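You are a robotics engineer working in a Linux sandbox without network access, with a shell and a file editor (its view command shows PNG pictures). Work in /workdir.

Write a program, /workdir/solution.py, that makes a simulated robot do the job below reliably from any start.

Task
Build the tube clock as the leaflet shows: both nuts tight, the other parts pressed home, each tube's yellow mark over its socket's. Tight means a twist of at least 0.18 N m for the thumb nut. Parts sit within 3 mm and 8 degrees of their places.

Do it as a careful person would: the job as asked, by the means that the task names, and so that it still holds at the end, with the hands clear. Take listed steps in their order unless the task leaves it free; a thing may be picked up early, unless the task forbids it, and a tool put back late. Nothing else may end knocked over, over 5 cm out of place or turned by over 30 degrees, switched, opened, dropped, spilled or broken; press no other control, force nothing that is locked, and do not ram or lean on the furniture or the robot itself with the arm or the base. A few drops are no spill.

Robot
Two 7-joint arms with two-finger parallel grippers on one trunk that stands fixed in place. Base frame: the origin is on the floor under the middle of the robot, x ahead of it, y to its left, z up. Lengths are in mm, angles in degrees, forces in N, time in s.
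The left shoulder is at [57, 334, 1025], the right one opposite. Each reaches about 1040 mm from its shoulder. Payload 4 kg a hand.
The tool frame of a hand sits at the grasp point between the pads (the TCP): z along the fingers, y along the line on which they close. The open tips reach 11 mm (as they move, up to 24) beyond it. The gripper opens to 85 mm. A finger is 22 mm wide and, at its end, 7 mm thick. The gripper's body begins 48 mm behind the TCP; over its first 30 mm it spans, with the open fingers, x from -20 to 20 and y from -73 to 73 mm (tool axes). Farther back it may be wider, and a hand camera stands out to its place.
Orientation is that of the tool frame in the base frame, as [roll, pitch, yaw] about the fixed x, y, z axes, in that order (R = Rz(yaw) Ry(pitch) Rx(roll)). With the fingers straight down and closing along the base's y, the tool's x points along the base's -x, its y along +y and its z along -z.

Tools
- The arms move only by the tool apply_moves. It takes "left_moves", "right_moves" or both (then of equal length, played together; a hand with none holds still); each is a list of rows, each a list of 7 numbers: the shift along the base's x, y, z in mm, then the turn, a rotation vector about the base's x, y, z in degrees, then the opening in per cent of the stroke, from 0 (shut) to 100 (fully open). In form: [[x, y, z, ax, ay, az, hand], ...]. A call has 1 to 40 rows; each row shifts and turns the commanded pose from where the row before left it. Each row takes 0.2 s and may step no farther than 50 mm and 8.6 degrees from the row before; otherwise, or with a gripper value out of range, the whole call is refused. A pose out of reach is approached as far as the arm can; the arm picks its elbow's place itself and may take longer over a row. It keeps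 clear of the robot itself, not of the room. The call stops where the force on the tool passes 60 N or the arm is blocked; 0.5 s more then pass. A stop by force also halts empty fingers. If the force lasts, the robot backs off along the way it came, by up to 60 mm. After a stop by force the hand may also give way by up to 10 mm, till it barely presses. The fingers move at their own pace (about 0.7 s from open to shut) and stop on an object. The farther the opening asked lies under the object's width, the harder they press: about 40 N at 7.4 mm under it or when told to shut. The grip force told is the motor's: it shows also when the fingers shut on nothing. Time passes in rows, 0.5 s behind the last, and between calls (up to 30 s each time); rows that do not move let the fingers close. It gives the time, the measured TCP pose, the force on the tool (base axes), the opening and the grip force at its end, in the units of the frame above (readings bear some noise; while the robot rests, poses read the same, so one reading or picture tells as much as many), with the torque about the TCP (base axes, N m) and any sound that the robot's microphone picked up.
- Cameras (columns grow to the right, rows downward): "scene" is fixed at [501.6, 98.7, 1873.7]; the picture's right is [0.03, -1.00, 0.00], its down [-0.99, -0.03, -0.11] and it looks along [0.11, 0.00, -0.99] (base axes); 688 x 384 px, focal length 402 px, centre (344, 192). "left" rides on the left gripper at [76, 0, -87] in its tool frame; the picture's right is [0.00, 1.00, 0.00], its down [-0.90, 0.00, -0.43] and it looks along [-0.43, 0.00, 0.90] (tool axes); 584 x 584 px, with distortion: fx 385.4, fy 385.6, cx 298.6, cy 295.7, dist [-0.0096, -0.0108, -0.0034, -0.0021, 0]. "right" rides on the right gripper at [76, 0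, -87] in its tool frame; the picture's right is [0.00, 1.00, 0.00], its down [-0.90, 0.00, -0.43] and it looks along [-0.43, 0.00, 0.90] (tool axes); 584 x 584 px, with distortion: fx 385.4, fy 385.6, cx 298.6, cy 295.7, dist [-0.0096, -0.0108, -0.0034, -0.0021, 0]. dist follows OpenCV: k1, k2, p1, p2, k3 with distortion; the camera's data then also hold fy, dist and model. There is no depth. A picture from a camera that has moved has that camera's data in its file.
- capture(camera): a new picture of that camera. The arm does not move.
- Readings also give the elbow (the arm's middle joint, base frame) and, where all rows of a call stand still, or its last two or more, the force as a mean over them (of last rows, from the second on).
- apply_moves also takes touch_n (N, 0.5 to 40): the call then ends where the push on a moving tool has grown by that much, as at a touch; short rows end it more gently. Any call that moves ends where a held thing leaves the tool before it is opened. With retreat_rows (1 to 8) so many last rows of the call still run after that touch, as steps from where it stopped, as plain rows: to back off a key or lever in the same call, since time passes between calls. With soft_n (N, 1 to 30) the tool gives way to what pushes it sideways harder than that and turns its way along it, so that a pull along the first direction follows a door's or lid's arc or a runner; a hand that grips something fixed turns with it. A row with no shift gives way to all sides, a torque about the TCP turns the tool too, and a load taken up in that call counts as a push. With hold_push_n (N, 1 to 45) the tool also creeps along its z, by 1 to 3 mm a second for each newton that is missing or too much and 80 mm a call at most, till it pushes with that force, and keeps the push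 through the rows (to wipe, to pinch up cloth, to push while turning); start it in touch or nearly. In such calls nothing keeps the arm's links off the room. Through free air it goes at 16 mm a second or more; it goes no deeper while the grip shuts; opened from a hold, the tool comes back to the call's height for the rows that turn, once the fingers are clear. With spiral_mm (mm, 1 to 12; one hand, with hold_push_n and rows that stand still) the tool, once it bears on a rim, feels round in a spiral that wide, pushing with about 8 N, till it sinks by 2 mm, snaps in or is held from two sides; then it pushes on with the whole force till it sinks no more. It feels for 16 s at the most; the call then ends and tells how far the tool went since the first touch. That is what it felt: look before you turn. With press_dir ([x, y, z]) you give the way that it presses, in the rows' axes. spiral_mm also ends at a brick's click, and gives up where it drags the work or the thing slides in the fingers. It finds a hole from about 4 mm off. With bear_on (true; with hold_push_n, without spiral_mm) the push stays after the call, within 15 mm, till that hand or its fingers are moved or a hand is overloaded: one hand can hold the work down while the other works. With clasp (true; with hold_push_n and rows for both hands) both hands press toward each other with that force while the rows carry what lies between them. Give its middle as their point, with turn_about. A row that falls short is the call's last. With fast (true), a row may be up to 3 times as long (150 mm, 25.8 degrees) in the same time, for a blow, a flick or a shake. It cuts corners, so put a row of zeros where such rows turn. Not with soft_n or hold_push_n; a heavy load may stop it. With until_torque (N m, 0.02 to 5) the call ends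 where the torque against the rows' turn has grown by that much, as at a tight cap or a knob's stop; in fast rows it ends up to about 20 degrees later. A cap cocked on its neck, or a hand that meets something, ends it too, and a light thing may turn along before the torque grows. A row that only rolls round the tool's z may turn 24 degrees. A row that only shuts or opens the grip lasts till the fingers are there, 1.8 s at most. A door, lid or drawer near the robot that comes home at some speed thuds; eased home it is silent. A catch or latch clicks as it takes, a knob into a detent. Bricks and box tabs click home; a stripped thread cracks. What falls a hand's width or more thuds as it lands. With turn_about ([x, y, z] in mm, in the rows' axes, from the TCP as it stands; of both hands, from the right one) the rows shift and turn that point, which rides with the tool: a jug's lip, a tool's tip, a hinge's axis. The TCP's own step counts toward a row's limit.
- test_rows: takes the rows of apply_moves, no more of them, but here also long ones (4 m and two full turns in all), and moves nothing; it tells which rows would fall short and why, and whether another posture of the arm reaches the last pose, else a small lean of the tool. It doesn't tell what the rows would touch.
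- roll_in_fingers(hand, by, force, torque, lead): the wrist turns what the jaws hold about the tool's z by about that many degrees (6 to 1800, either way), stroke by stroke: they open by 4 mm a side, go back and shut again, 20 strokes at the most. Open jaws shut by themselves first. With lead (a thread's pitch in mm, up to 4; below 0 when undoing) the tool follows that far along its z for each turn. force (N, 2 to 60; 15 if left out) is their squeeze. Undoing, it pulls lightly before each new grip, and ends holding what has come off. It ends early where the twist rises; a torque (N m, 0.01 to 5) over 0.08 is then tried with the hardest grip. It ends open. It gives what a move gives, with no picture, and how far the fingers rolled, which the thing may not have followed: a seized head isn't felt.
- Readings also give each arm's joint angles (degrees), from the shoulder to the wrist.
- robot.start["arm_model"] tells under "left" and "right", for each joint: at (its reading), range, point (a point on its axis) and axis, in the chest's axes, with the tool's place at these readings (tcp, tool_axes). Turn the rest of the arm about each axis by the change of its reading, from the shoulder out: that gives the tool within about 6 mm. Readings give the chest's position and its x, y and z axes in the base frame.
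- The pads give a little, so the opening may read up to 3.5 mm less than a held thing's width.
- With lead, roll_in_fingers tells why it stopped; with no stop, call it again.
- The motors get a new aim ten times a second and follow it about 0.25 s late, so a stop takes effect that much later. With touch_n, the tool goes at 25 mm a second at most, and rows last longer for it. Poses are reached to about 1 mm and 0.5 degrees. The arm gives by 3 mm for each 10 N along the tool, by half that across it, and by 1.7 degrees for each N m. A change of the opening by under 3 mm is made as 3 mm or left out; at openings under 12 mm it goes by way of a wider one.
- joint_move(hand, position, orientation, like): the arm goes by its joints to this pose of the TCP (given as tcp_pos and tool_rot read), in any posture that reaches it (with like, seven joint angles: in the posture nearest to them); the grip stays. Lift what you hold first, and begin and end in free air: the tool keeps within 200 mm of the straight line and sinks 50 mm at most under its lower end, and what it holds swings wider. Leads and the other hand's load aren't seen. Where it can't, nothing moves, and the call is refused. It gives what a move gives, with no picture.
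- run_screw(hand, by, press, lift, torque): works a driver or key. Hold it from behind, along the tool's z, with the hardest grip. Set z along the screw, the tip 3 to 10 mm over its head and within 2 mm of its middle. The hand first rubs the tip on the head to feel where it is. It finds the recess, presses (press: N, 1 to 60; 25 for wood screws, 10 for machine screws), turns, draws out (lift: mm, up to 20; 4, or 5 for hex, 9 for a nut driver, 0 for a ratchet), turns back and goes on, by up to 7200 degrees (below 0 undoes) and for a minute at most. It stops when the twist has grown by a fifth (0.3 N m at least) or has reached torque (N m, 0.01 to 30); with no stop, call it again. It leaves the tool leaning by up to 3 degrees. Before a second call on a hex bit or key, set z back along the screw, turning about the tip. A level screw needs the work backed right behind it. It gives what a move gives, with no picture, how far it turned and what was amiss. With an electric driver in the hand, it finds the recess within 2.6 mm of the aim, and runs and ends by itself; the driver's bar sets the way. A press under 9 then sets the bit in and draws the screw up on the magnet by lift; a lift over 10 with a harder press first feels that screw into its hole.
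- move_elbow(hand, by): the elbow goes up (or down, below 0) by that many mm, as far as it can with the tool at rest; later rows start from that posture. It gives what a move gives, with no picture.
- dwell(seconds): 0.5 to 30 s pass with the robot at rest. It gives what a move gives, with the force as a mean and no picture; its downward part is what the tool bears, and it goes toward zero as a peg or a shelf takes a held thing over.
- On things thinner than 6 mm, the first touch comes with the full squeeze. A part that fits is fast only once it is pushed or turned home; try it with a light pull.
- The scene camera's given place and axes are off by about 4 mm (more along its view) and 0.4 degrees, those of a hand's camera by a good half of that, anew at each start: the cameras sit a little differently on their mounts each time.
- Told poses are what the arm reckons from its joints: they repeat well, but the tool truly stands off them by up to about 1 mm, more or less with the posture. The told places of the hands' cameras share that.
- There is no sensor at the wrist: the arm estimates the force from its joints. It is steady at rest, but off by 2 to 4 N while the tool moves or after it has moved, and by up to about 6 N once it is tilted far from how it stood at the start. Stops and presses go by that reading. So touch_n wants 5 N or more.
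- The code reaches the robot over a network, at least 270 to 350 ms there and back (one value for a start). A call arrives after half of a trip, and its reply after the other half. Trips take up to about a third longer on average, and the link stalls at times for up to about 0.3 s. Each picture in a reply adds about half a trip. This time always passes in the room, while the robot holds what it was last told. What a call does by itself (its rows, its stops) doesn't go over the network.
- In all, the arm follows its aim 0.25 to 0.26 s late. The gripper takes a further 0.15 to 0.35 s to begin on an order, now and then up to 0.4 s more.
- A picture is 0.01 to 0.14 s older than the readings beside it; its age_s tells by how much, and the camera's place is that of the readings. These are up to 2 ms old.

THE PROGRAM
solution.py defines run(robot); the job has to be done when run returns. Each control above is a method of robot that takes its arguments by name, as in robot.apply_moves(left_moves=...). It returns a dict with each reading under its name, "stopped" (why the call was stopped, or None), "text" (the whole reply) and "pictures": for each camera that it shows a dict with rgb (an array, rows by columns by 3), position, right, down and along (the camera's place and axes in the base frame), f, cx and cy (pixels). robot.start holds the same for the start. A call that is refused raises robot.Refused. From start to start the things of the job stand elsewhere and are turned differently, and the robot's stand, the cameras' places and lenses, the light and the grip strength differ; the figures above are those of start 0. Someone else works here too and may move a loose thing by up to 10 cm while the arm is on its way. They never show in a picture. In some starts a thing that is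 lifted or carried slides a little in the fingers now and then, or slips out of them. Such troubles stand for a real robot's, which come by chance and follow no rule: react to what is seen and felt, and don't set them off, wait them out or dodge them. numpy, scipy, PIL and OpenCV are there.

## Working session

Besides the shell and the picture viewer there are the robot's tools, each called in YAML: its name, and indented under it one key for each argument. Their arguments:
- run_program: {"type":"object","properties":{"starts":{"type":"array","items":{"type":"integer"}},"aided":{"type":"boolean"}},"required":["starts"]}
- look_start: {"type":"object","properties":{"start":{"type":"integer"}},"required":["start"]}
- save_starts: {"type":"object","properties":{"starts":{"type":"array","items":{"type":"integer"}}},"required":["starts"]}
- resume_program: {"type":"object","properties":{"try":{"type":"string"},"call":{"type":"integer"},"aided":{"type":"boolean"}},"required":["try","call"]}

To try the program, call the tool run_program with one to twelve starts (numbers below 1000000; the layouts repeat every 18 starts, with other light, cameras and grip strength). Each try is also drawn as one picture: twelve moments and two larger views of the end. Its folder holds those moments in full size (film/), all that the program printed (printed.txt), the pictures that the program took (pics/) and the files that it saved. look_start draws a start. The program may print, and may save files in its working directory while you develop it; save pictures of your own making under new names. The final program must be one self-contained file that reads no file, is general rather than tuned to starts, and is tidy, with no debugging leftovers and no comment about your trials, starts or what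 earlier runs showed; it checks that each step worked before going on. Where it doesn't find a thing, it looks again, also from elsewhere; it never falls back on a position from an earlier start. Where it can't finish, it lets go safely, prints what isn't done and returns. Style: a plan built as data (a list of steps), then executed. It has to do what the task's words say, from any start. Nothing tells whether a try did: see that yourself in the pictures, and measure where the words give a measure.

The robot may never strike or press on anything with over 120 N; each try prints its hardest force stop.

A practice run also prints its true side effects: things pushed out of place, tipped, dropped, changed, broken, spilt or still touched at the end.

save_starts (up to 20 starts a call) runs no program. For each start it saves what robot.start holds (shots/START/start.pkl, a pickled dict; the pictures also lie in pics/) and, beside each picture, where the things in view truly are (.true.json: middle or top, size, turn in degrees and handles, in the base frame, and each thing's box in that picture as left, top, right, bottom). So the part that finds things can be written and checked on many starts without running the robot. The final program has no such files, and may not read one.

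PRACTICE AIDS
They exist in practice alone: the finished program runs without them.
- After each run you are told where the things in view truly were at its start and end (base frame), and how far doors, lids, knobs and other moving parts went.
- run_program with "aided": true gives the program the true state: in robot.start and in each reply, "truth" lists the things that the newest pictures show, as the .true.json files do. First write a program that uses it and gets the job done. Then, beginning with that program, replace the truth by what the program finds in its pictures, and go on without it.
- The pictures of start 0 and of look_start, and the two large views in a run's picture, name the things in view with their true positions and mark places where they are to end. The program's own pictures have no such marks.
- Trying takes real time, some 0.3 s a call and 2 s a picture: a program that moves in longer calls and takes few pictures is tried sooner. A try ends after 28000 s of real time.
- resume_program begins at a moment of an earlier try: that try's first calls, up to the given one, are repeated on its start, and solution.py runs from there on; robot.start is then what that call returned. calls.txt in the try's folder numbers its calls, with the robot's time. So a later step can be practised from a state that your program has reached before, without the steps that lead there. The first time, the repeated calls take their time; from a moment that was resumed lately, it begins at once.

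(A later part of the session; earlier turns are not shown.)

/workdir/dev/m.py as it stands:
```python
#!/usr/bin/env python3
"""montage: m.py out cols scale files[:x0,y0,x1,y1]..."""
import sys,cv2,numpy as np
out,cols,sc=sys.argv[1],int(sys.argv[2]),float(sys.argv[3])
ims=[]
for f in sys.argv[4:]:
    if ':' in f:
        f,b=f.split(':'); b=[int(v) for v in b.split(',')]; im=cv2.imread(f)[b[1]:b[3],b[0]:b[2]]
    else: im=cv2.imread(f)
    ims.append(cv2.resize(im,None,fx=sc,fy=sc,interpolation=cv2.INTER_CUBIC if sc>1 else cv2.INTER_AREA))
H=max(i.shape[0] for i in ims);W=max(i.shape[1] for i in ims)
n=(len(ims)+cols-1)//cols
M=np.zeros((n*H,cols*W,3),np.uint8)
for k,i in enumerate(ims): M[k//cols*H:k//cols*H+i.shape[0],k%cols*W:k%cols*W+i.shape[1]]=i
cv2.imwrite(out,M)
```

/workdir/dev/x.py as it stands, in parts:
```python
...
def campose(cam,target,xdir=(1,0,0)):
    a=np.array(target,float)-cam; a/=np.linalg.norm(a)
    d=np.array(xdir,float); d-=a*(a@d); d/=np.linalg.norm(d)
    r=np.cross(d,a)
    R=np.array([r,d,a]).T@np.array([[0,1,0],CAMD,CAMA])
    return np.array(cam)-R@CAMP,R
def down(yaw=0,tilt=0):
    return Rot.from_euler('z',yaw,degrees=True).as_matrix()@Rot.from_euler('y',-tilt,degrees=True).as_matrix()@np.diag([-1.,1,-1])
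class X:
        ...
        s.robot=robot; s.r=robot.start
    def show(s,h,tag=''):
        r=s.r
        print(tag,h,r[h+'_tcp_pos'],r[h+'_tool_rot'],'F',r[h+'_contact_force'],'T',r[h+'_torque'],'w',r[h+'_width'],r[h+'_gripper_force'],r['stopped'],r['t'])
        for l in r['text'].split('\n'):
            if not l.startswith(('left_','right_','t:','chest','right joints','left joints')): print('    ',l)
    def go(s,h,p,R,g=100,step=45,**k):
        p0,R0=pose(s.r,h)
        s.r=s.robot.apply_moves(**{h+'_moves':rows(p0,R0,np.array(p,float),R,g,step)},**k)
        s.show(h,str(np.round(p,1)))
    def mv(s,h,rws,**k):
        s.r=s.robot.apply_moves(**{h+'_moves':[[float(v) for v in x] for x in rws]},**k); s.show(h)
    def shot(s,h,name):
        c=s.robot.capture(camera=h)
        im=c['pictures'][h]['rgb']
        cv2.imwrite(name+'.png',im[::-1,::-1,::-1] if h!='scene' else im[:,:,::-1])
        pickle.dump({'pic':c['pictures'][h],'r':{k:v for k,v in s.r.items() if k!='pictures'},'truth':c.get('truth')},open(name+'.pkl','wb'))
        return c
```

View /workdir/pics/a.png

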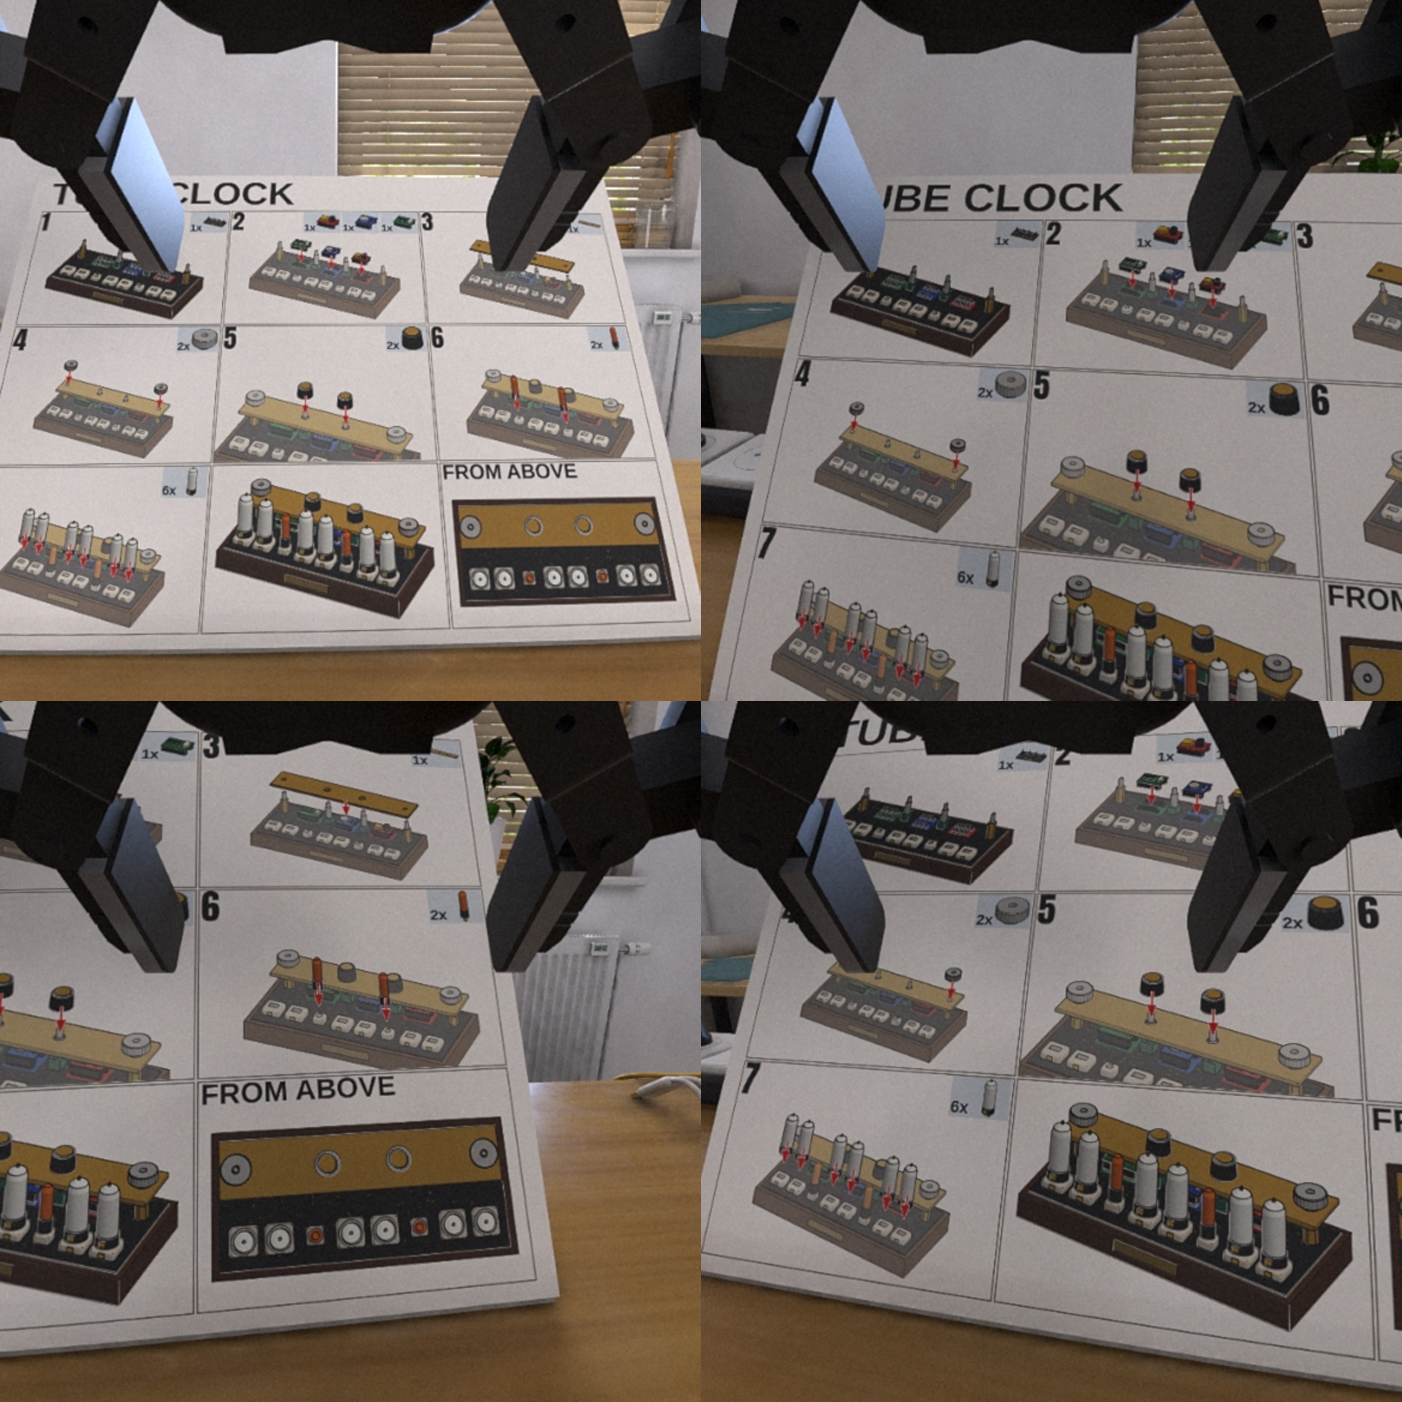

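```bash
cd /workdir; R=runs/003_start0; dev/m.py pics/a.png 2 4 $R/leaf4.png:210,20,390,150 $R/leaf2.png:150,170,330,310 $R/leaf5.png:260,330,440,480 $R/leaf5.png:330,10,510,150; dev/m.py pics/b.png 3 0.7 $R/leaf1.png $R/leaf2.png $R/leaf4.png
```

```text
(no output)
```

View /workdir/pics/a.png

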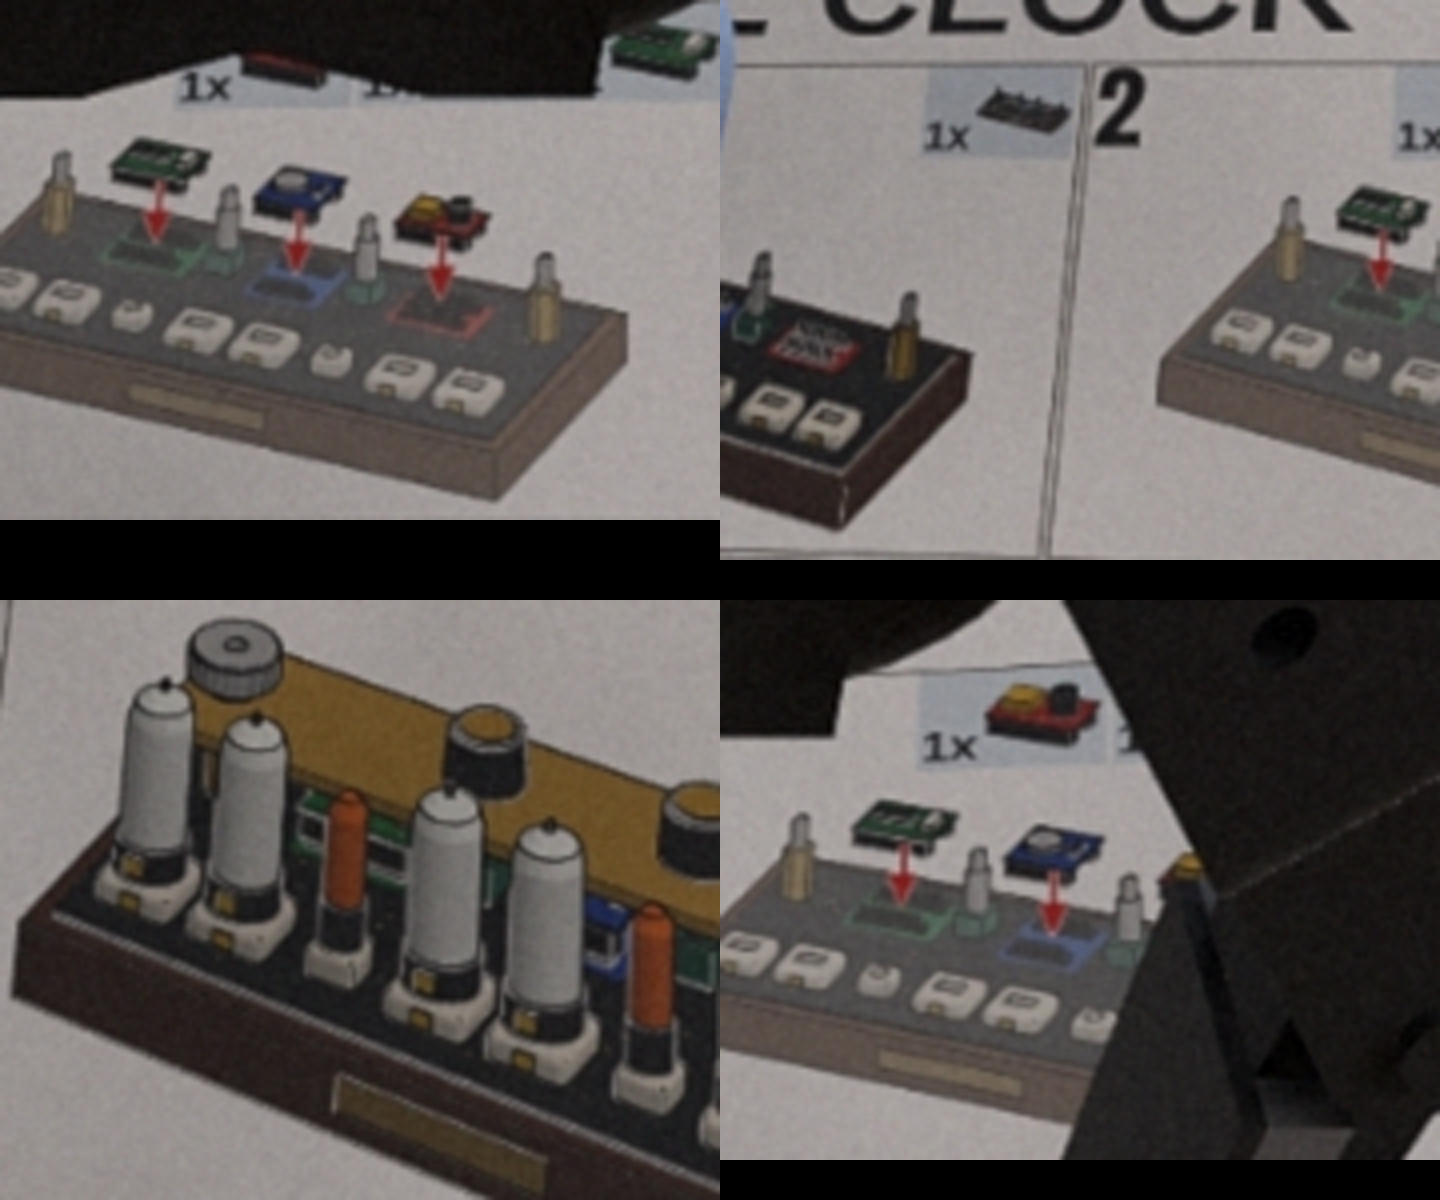

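```bash
cd /workdir; cat > solution.py <<'EOF'
import sys; sys.path.insert(0,'/workdir/dev')
from x import *
def run(robot):
    x=X(robot)
    def look(h,name,t,d,el,az=0):
        t=np.array(t,float)
        a=np.array([np.cos(np.radians(el))*np.cos(np.radians(az)),np.cos(np.radians(el))*np.sin(np.radians(az)),-np.sin(np.radians(el))])
        up=np.array([np.sin(np.radians(el))*np.cos(np.radians(az)),np.sin(np.radians(el))*np.sin(np.radians(az)),np.cos(np.radians(el))])
        p,R=campose(t-a*d,t+up*d*0.25,up)
        x.go(h,p,R); x.shot(h,name)
    look('right','driver',[610,-171,770],135,85)
    look('right','power',[535,-155,773],135,85)
    look('right','nut',[544,-87,769],135,85)
    look('right','knob',[593,-112,770],135,85)
    look('right','driver2',[610,-171,770],130,50)
    look('right','power2',[535,-155,773],130,50)
    look('right','nut2',[544,-87,769],130,50)
    look('right','plate2',[717,-220,776],150,45)
    look('right','timer2',[796,-26,757],150,60,20)
    look('right','baseR',[680,-10,800],160,50,0)
    x.go('right',[500,-250,1000],down(0,0))
    look('left','tube1',[554,184,772],140,85)
    look('left','tube1b',[554,184,772],140,50)
    look('left','lamp',[562,264,793],150,45)
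    look('left','rack',[600,330,780],200,80)
    look('left','tube2',[700,384,772],150,70)
    look('left','tube3',[632,529,760],140,70)
    look('left','tube4',[770,200,770],150,70)
    look('left','baseL',[680,110,800],160,50,0)
    look('left','baseL2',[660,110,800],160,85,0)
    look('left','baseM',[660,50,800],230,80,0)
    look('left','baseS',[660,150,800],170,45,-70)
    x.go('left',[500,250,1000],down(0,0))
EOF
```

```text
(no output)
```

run_program:
  starts: [0]
  aided: true

```text
start 0: the program ran to its end; ended at 62 s after 44 calls; force stops 0; side effects: none; picture: runs/004_start0/film.png
truly, at the start (base frame, mm): cover plate middle [717.0, -220.0, 776.0], turned -90.0 degrees; driver module middle [610.0, -171.0, 770.0], turned -132.0 degrees; timer module middle [796.0, -26.0, 757.0], turned 5.0 degrees; power module middle [535.0, -155.0, 773.0], turned 156.0 degrees; thumb nut middle [544.0, -87.0, 769.0], turned 25.0 degrees; setting knob middle [532.0, -237.0, 770.0], turned 96.0 degrees; colon lamp middle [562.0, 264.0, 793.0], turned -90.0 degrees; thumb nut middle [660.0, -343.0, 769.0], turned 175.0 degrees; setting knob middle [593.0, -112.0, 770.0], turned 140.0 degrees; colon lamp middle [632.0, 264.0, 793.0], turned -90.0 degrees; number tube middle [554.0, 184.0, 772.0], turned -118.0 degrees; number tube middle [674.0, 384.0, 772.0], turned -175.0 degrees; number tube middle [733.0, 382.0, 772.0], turned -148.0 degrees; number tube middle [749.0, 223.0, 772.0], turned 175.0 degrees; number tube middle [632.0, 529.0, 760.0], turned 58.0 degrees; number tube middle [791.0, 179.0, 766.0], turned -3.0 degrees
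truly, at the end (base frame, mm): cover plate middle [717.0, -220.0, 776.0], turned -90.0 degrees; driver module middle [610.0, -171.0, 770.0], turned -132.0 degrees; timer module middle [796.0, -26.0, 757.0], turned 5.0 degrees; power module middle [535.0, -155.0, 773.0], turned 156.0 degrees; thumb nut middle [544.0, -87.0, 769.0], turned 26.0 degrees; setting knob middle [532.0, -237.0, 770.0], turned 96.0 degrees; thumb nut middle [660.0, -343.0, 769.0], turned 176.0 degrees; setting knob middle [593.0, -112.0, 770.0], turned 140.0 degrees; number tube middle [554.0, 184.0, 772.0], turned -118.0 degrees; number tube middle [674.0, 384.0, 772.0], turned -175.0 degrees; number tube middle [733.0, 382.0, 772.0], turned -148.0 degrees; number tube middle [749.0, 223.0, 772.0], turned 175.0 degrees; number tube middle [632.0, 529.0, 760.0], turned 58.0 degrees; number tube middle [791.0, 179.0, 766.0], turned -3.0 degrees; blue press top middle [631.0, -443.0, 850.0], turned to 0.0 degrees (shut 0.0, open 20.0); gel bottle cap middle [631.0, -443.0, 836.0], turned 154.0 degrees
truly, parts that move: blue press top turns from 0 (shut) to 20 (open) degrees: 0 at the start, 0 to 0 on the way, 0 at the end
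.3, -155.6, 833.5] [-179.8, 28.8, 179.7] F [-0.2, 0.4, -2.5] T [-0.06, -0.28, -0.01] w 85.1 0.1 None 12.5
[568.9 -87.  828.8] right [568.2, -86.6, 828.4] [-179.7, 28.7, -179.8] F [0.4, -1.1, -2.3] T [0.22, -0.19, 0.15] w 85.1 0.0 None 14.3
[ 722.4 -220.   851.9] right [722.5, -219.0, 851.9] [179.6, 33.9, 179.8] F [0.5, -2.1, -3.5] T [0.36, -0.33, 0.29] w 85.1 0.2 None 17.4
[819.4 -17.5 828.9] right [818.9, -18.1, 828.0] [-179.7, 18.6, -159.8] F [-0.5, 0.2, -2.0] T [0.07, -0.26, 0.03] w 85.1 0.1 None 21.2
[685.6 -10.  882.8] right [686.2, -11.5, 883.9] [179.5, 28.8, 180.0] F [-0.3, 0.4, -3.7] T [0.11, -0.35, 0.04] w 85.1 0.1 None 23.9
[ 500 -250 1000] right [500.0, -248.7, 1000.3] [-179.7, 0.2, -179.9] F [1.0, -1.0, -1.0] T [0.3, 0.1, 0.0] w 85.1 0.1 None 26.9
[607.8 184.  816.7] left [608.4, 183.3, 816.0] [180.0, -6.6, 179.9] F [0.8, 0.7, -0.6] T [-0.17, 0.02, 0.14] w 85.1 0.1 None 29.3
[572.5 184.  839.5] left [571.8, 184.2, 839.4] [-179.7, 29.0, -179.6] F [-0.8, 0.3, 0.5] T [-0.26, -0.03, -0.13] w 85.1 0.1 None 32.0
[567.4 264.  868.9] left [567.4, 264.1, 869.6] [-179.9, 33.6, 179.9] F [-1.2, 0.7, -0.2] T [-0.18, -0.12, 0.01] w 85.1 0.0 None 33.8
[639.3 330.  888.3] left [640.4, 328.3, 888.4] [-179.8, -1.2, 179.9] F [-1.2, 0.7, 0.0] T [-0.29, -0.08, 0.12] w 85.1 0.1 None 36.9
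[737.  384.  838.5] left [736.7, 385.4, 838.1] [179.6, 8.5, 179.7] F [-1.5, -0.2, 0.8] T [-0.13, -0.4, 0.05] w 85.1 0.0 None 38.9
[672.4 529.  817.1] left [671.7, 528.5, 816.4] [-179.9, 9.1, -179.7] F [-0.8, 0.7, -0.6] T [-0.13, -0.14, 0.14] w 85.1 0.1 None 41.1
[807.  200.  836.5] left [807.9, 201.7, 838.5] [179.9, 8.8, -180.0] F [-0.1, 0.3, -1.1] T [-0.18, 0.02, 0.17] w 85.1 0.1 None 44.9
[685.6 110.  882.8] left [685.1, 109.5, 880.7] [180.0, 28.4, 180.0] F [-1.1, 0.7, 0.8] T [-0.24, -0.17, 0.17] w 85.1 0.1 None 48.3
[712.1 110.  864.6] left [711.8, 109.7, 865.4] [179.9, -6.1, 180.0] F [-1.1, 1.7, -0.7] T [-0.34, -0.1, 0.11] w 85.1 0.1 None 52.2
[694.1  50.  937.8] left [694.8, 49.5, 938.8] [179.9, -1.1, -179.9] F [-0.1, 0.1, -0.3] T [-0.02, -0.08, 0.03] w 85.1 0.1 None 54.4
[657.  158.2 890. ] left [664.6, 133.4, 899.7] [-175.6, 26.0, 127.9] F [-0.6, -0.2, 0.7] T [0.0, -0.01, 0.01] w 85.1 0.1 None 59.0
     left hand out of reach, approached as far as the arm can: row 8 (row 8: joint 7 at its end (1 is at the shoulder); short by 4.0 mm and 3.0 degrees)
[ 500  250 1000] left [499.3, 250.1, 999.9] [179.9, 0.3, -179.9] F [-0.5, 0.4, -1.2] T [-0.07, -0.15, 0.21] w 85.1 0.0 None 62.1
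```

```bash
cd /workdir; R=runs/004_start0; C=142,130,442,430; dev/m.py pics/a.png 3 1.6 $R/driver.png:$C $R/power.png:$C $R/nut.png:$C $R/knob.png:$C $R/driver2.png:$C $R/power2.png:$C $R/nut2.png:$C $R/timer2.png:$C $R/tube1.png:$C; dev/m.py pics/b.png 3 0.9 $R/plate2.png $R/baseR.png $R/baseL.png $R/lamp.png $R/rack.png $R/tube2.png
```

```text
(no output)
```

View /workdir/pics/a.png

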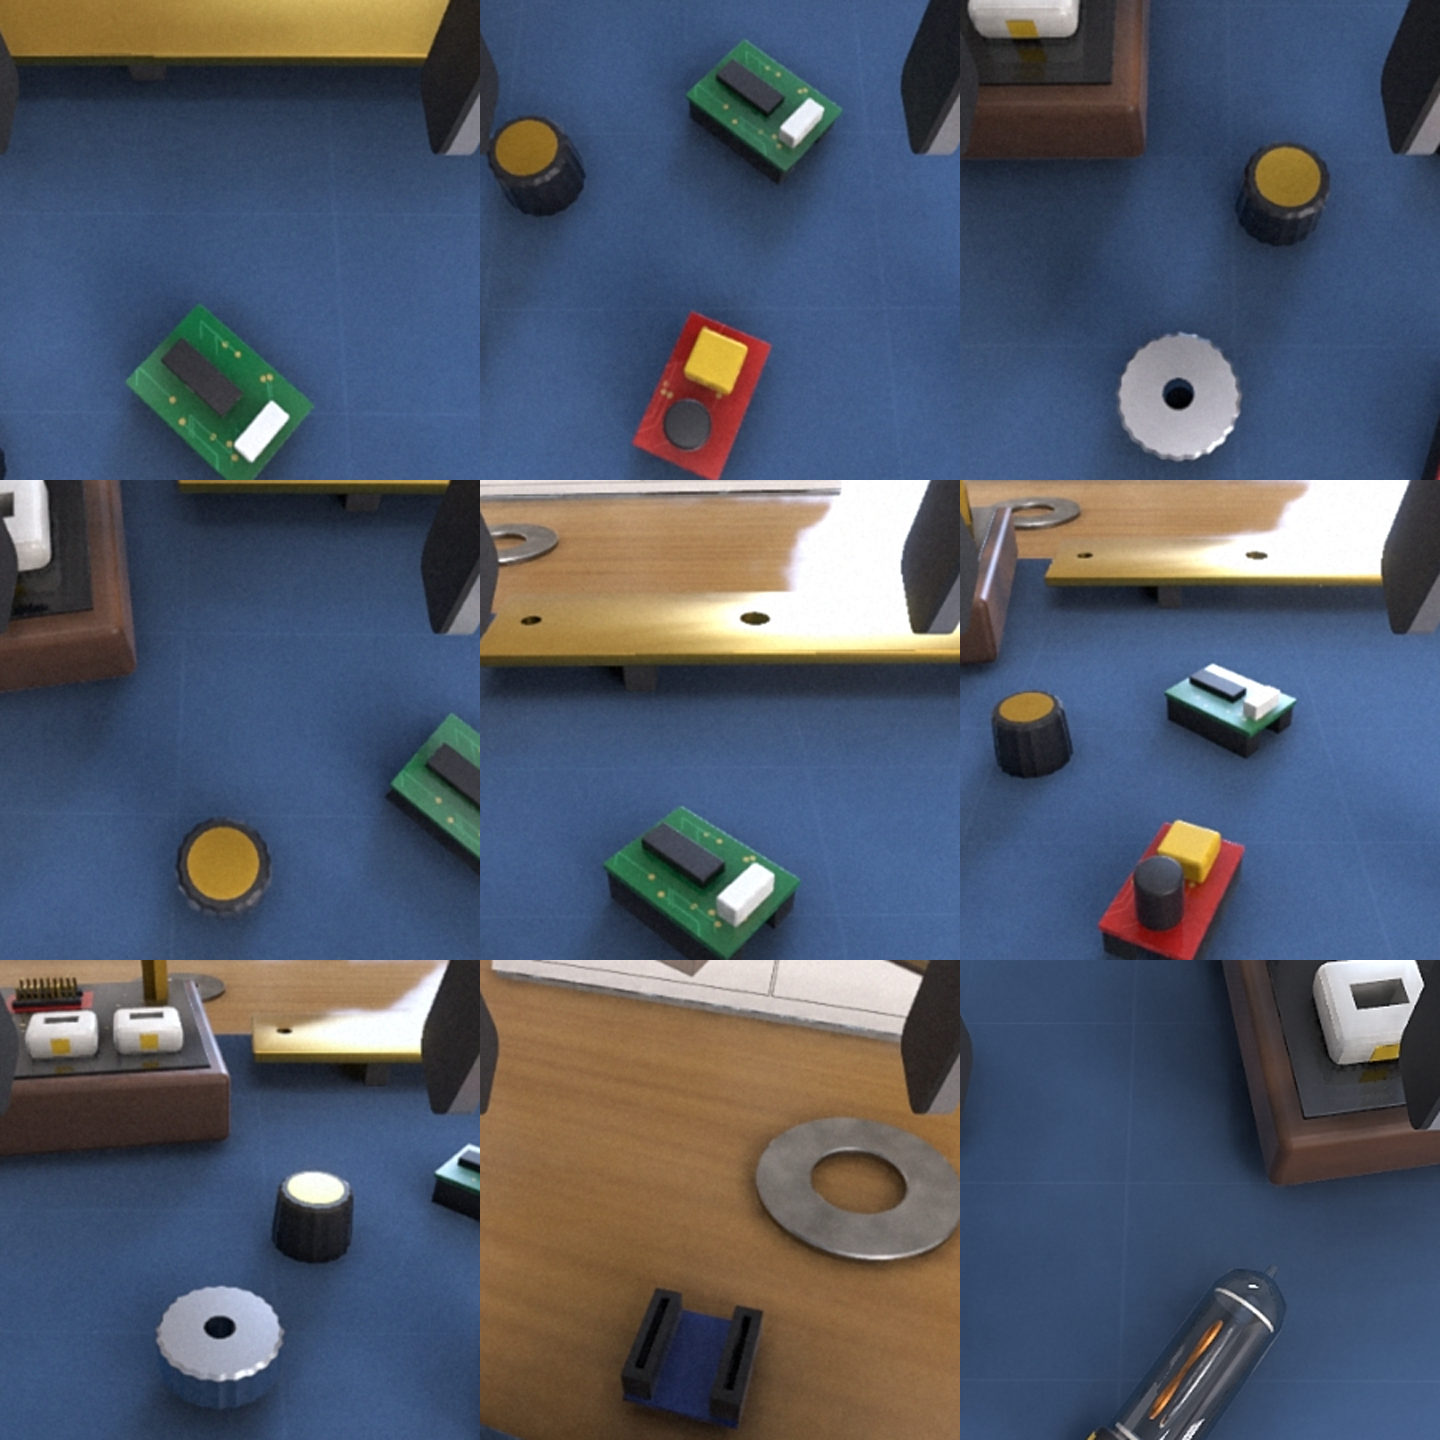

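View /workdir/pics/b.png

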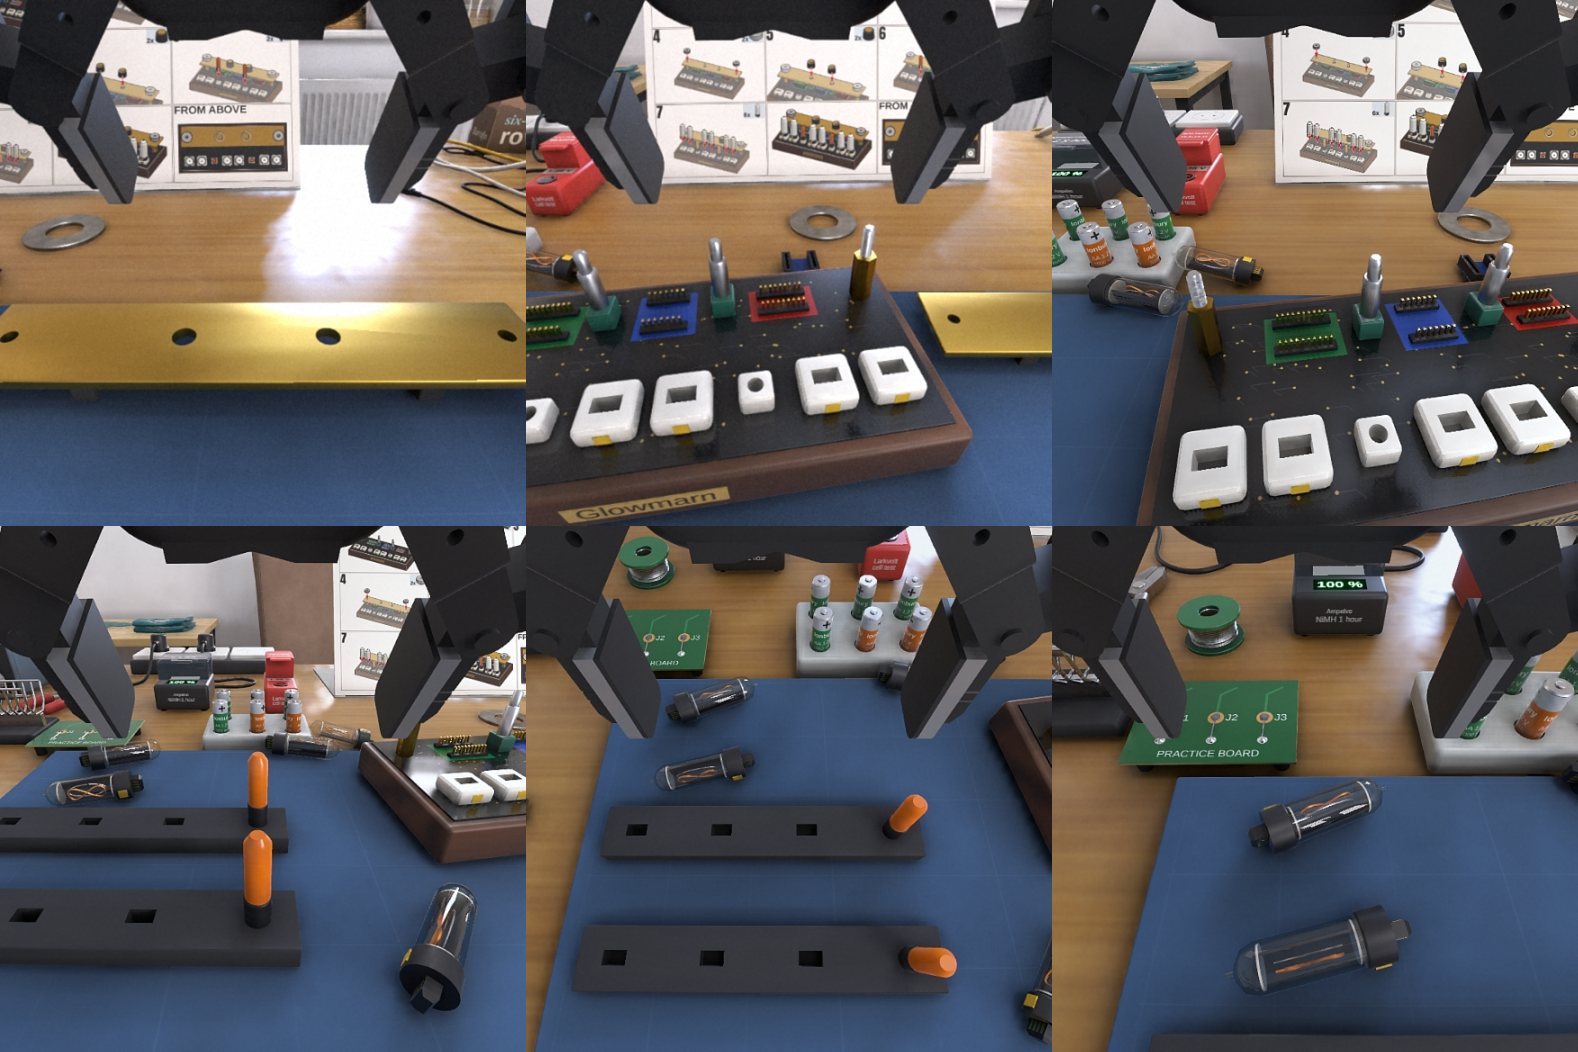

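```bash
cd /workdir; R=runs/004_start0; ls -l --time-style=full-iso $R/solution.py $R/driver.png $R/baseS.png $R/film.png | awk '{print $7,$9}'; dev/m.py pics/a.png 3 0.9 $R/baseL2.png $R/baseM.png $R/baseS.png $R/tube1b.png $R/tube3.png $R/tube4.png; python3 -c "
import pickle
d=pickle.load(open('$R/baseM.pkl','rb'))
t=d['truth']
print(type(t)); 
for x in (t if isinstance(t,list) else t['things']):
    if 'base' in x['name'] or 'lamp' in x['name']: print(x)
"; pip list 2>/dev/null | head -40; which gcc g++ cc
```

```text
08:49:10.188758176 runs/004_start0/baseS.png
08:48:04.188761140 runs/004_start0/driver.png
00:00:00.000000000 runs/004_start0/film.png
08:47:59.916420544 runs/004_start0/solution.py
<class 'list'>
{'name': 'clock base', 'centre': [680.0, 46.0, 799.0], 'size': [256.0, 116.0, 75.0], 'yaw': -81.0, 'tilt': 0, 'foot_top_z': [762.0, 837.0]}which: no gcc in (/usr/local/sbin:/usr/local/bin:/usr/sbin:/usr/bin:/sbin:/bin)
which: no g++ in (/usr/local/sbin:/usr/local/bin:/usr/sbin:/usr/bin:/sbin:/bin)
which: no cc in (/usr/local/sbin:/usr/local/bin:/usr/sbin:/usr/bin:/sbin:/bin)
```

View /workdir/pics/a.png

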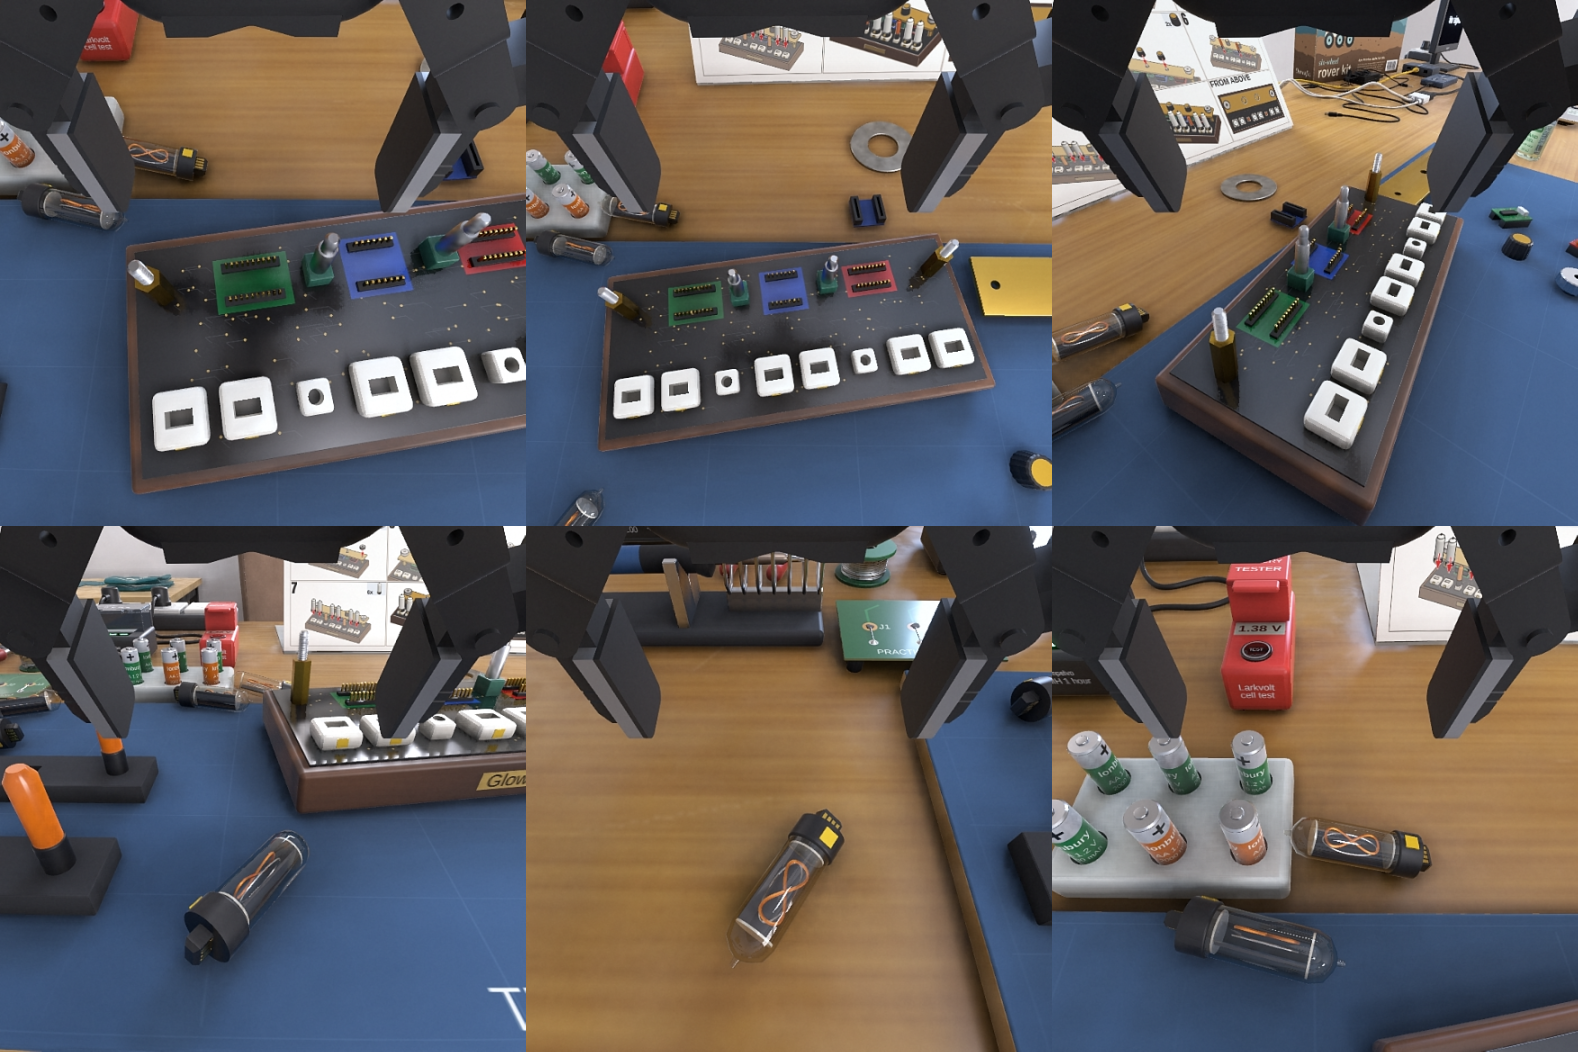

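save_starts:
  starts: [18,19,1000]

```text
shots/18: start.pkl, pics/000_scene.true.json, pics/000_right.true.json, pics/000_left.true.json
shots/19: start.pkl, pics/000_scene.true.json, pics/000_right.true.json, pics/000_left.true.json
shots/1000: start.pkl, pics/000_scene.true.json, pics/000_right.true.json, pics/000_left.true.json
```

```bash
cd /workdir; python3 -c "
import json,pickle
for i in (0,18,1,19,10,1000):
    d=pickle.load(open(f'shots/{i}/start.pkl','rb'))
    print('--',i,d['left_tcp_pos'],d['pictures']['scene']['position'],d['pictures']['left']['dist'],d['pictures']['left']['cx'],d['pictures']['left']['fy'])
    t=json.load(open(f'shots/{i}/pics/000_scene.true.json'))['things']
    print('; '.join('%s %d,%d,%d y%d t%d'%(x['name'].split()[0] if 'module' in x['name'] else x['name'].split()[1],*x['centre'],x['yaw'],x['tilt']) for x in sorted(t,key=lambda x:x['name']) if 'module' in x['name'] or 'nut' in x['name']))
import numpy as np
from scipy.spatial.transform import Rotation as Rot
for i in range(6):
  d=pickle.load(open(f'shots/{i}/start.pkl','rb'))
  for h in ('left','right'):
    R=Rot.from_euler('xyz',d[h+'_tool_rot'],degrees=True).as_matrix(); p=d['pictures'][h]
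    print(i,h,np.round(R.T@(p['position']-np.array(d[h+'_tcp_pos'])),2),np.round(R.T@p['along'],4),np.round(R.T@p['right'],4))
"; python3 -c "
import importlib
for m in ['torch','numba','sklearn','matplotlib','mujoco','skimage','jax']:
    try: importlib.import_module(m); print(m,'yes')
    except Exception as e: print(m,'no')
"; lscpu | grep -E "Model name|MHz|Flags" | cut -c1-200
```

```text
-- 0 [404.9, 217.1, 1085.3] [ 501.6   98.7 1873.7] [-0.0096 -0.0108 -0.0034 -0.0021  0.    ] 298.6 385.6
driver 610,-171,770 y-132 t0; power 535,-155,773 y156 t0; nut 544,-87,769 y25 t0; nut 660,-343,769 y175 t0; timer 796,-26,757 y5 t180
-- 18 [446.9, 309.9, 1111.7] [ 535.1  -75.9 1860.8] [-0.0096 -0.0108 -0.0034 -0.0021  0.    ] 298.6 385.6
driver 610,-171,770 y-132 t0; power 535,-155,773 y156 t0; nut 544,-87,769 y25 t0; nut 660,-343,769 y175 t0; timer 796,-26,757 y5 t180
-- 1 [502.4, 206.5, 1016.8] [ 365.4  -11.5 1845.2] [-0.0096 -0.0108 -0.0034 -0.0021  0.    ] 298.6 385.6
driver 510,-372,770 y-93 t0; power 547,-469,769 y-126 t35; nut 503,-129,769 y-89 t0; nut 496,-49,769 y-153 t0; timer 522,-251,769 y-93 t0
-- 19 [439.1, 135.5, 1088.4] [ 329.6 -362.5 2168.2] [-0.0096 -0.0108 -0.0034 -0.0021  0.    ] 298.6 385.6
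driver 510,-372,770 y-93 t0; power 547,-469,769 y-126 t35; nut 503,-129,769 y-89 t0; nut 496,-49,769 y-153 t0; timer 522,-251,769 y-93 t0
-- 10 [467.1, 355.4, 1085.0] [ 384.6 -142.1 1863.3] [-0.0096 -0.0108 -0.0034 -0.0021  0.    ] 298.6 385.6
driver 810,47,770 y104 t0; power 558,-286,773 y-67 t0; nut 697,-273,769 y64 t0; nut 822,-35,762 y-72 t54; timer 563,-18,769 y162 t0
-- 1000 [474.4, 265.7, 1073.9] [ 450.3 -188.9 1870.4] [-0.0096 -0.0108 -0.0034 -0.0021  0.    ] 298.6 385.6
driver 810,47,770 y104 t0; power 558,-286,773 y-67 t0; nut 697,-273,769 y64 t0; nut 822,-35,762 y-72 t54; timer 563,-18,769 y162 t0
0 left [ 76.15  -0.13 -86.57] [-0.4291 -0.0013  0.9033] [-4.0e-04  1.0e+00  1.1e-03]
0 right [ 7.53e+01 -3.00e-02 -8.77e+01] [-4.289e-01 -2.000e-04  9.034e-01] [3.e-04 1.e+00 3.e-04]
1 left [ 75.9   0.1 -86.7] [-0.431   0.002   0.9023] [ 0.0024  1.     -0.0011]
1 right [ 75.25  -0.18 -87.33] [-0.4304  0.0024  0.9027] [ 0.0027  1.     -0.0014]
2 left [ 7.635e+01  3.000e-02 -8.643e+01] [-4.281e-01 -7.000e-04  9.037e-01] [-5.e-04  1.e+00  5.e-04]
2 right [ 75.2   0.2 -87.3] [-4.281e-01  5.000e-04  9.037e-01] [ 4.e-04  1.e+00 -4.e-04]
3 left [ 75.55   0.18 -86.93] [-0.4315 -0.0012  0.9021] [-1.2e-03  1.0e+00  8.0e-04]
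3 right [ 75.9   -0.62 -87.4 ] [-4.320e-01 -7.000e-04  9.019e-01] [-1.e-04  1.e+00  8.e-04]
4 left [ 75.65  -0.4  -86.43] [-4.294e-01 -6.000e-04  9.032e-01] [-2.7e-03  1.0e+00 -6.0e-04]
4 right [ 75.8    0.29 -87.3 ] [-4.300e-01 -5.000e-04  9.028e-01] [-2.1e-03  1.0e+00 -6.0e-04]
5 left [ 75.8  -0.1 -86.6] [-4.315e-01 -7.000e-04  9.021e-01] [-1.e-03  1.e+00  3.e-04]
5 right [ 7.535e+01 -8.000e-02 -8.717e+01] [-4.318e-01  2.000e-04  9.019e-01] [-1.e-03  1.e+00 -8.e-04]
torch no
numba no
sklearn no
matplotlib no
mujoco yes
skimage no
jax nobash: lscpu: command not found
```

```bash
cd /workdir
sed -i "s/^    def show(s,h,tag=''):/    def show(s,h,tag=''):\n        import builtins,functools\n        print=functools.partial(builtins.print,file=open('log.txt','a'),flush=True)/" dev/x.py
cat > solution.py <<'EOF'
import sys; sys.path.insert(0,'/workdir/dev')
from x import *
def run(robot):
    x=X(robot)
    def look(h,name,t,d,el,az=0,g=100,zmin=865):
        t=np.array(t,float)
        a=np.array([np.cos(np.radians(el))*np.cos(np.radians(az)),np.cos(np.radians(el))*np.sin(np.radians(az)),-np.sin(np.radians(el))])
        up=np.array([np.sin(np.radians(el))*np.cos(np.radians(az)),np.sin(np.radians(el))*np.sin(np.radians(az)),np.cos(np.radians(el))])
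        p,R=campose(t-a*d,t+up*d*0.2,up)
        p[2]=max(p[2],zmin)
        x.go(h,p,R,g); x.shot(h,name)
    B=np.array([662,50,795.])
    k=0
    for dy,d,el,az in [(0,240,80,0),(70,170,80,0),(0,170,80,0),(-60,170,70,-20),(70,160,45,0),(0,160,45,0),(-70,170,45,-20),(50,180,50,-50),(50,180,75,-45),(50,200,70,45),(80,180,50,60),(60,200,80,100),(0,300,70,0)]:
        look('left','L%02d'%k,B+[0,dy,0],d,el,az); k+=1
    for g in (60,25,0):
        x.mv('left',[[0,0,0,0,0,0,g]]*4); x.shot('left','Lg%d'%g)
    x.go('left',[500,300,1000],down(0,0))
    k=0
    for dy,d,el,az in [(-20,240,70,0),(-70,170,80,0),(-20,170,70,20),(-70,160,45,0),(0,160,45,20),(-60,180,50,60),(-60,180,75,80),(-70,200,60,-30),(0,300,60,0)]:
        look('right','R%02d'%k,B+[0,dy,0],d,el,az); k+=1
    x.go('right',[500,-250,1000],down(0,0))
EOF
```

```text
(no output)
```

run_program:
  starts: [0]
  aided: true

```text
start 0: the program ran to its end; ended at 72 s after 52 calls; force stops 0; side effects: none; picture: runs/006_start0/film.png
truly, at the start (base frame, mm): cover plate middle [717.0, -220.0, 776.0], turned -90.0 degrees; driver module middle [610.0, -171.0, 770.0], turned -132.0 degrees; timer module middle [796.0, -26.0, 757.0], turned 5.0 degrees; power module middle [535.0, -155.0, 773.0], turned 156.0 degrees; thumb nut middle [544.0, -87.0, 769.0], turned 25.0 degrees; setting knob middle [532.0, -237.0, 770.0], turned 96.0 degrees; colon lamp middle [562.0, 264.0, 793.0], turned -90.0 degrees; thumb nut middle [660.0, -343.0, 769.0], turned 175.0 degrees; setting knob middle [593.0, -112.0, 770.0], turned 140.0 degrees; colon lamp middle [632.0, 264.0, 793.0], turned -90.0 degrees; number tube middle [554.0, 184.0, 772.0], turned -118.0 degrees; number tube middle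 [674.0, 384.0, 772.0], turned -175.0 degrees; number tube middle [733.0, 382.0, 772.0], turned -148.0 degrees; number tube middle [749.0, 223.0, 772.0], turned 175.0 degrees; number tube middle [632.0, 529.0, 760.0], turned 58.0 degrees; number tube middle [791.0, 179.0, 766.0], turned -3.0 degrees
truly, at the end (base frame, mm): cover plate middle [717.0, -220.0, 776.0], turned -90.0 degrees; driver module middle [610.0, -171.0, 770.0], turned -132.0 degrees; timer module middle [796.0, -26.0, 757.0], turned 5.0 degrees; power module middle [535.0, -155.0, 773.0], turned 156.0 degrees; thumb nut middle [544.0, -87.0, 769.0], turned 25.0 degrees; setting knob middle [532.0, -237.0, 770.0], turned 96.0 degrees; thumb nut middle [660.0, -343.0, 769.0], turned 175.0 degrees; setting knob middle [593.0, -112.0, 770.0], turned 140.0 degrees; colon lamp middle [632.0, 264.0, 793.0], turned -90.0 degrees; number tube middle [554.0, 184.0, 772.0], turned -118.0 degrees; number tube middle [674.0, 384.0, 772.0], turned -175.0 degrees; number tube middle [733.0, 382.0, 772.0], turned -148.0 degrees; number tube middle [749.0, 223.0, 772.0], turned 175.0 degrees; number tube middle [632.0, 529.0, 760.0], turned 58.0 degrees; number tube middle [791.0, 179.0, 766.0], turned -3.0 degrees; blue press top middle [631.0, -443.0, 850.0], turned to 0.0 degrees (shut 0.0, open 20.0)
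truly, parts that move: blue press top turns from 0 (shut) to 20 (open) degrees: 0 at the start, 0 to 0 on the way, 0 at the end
```

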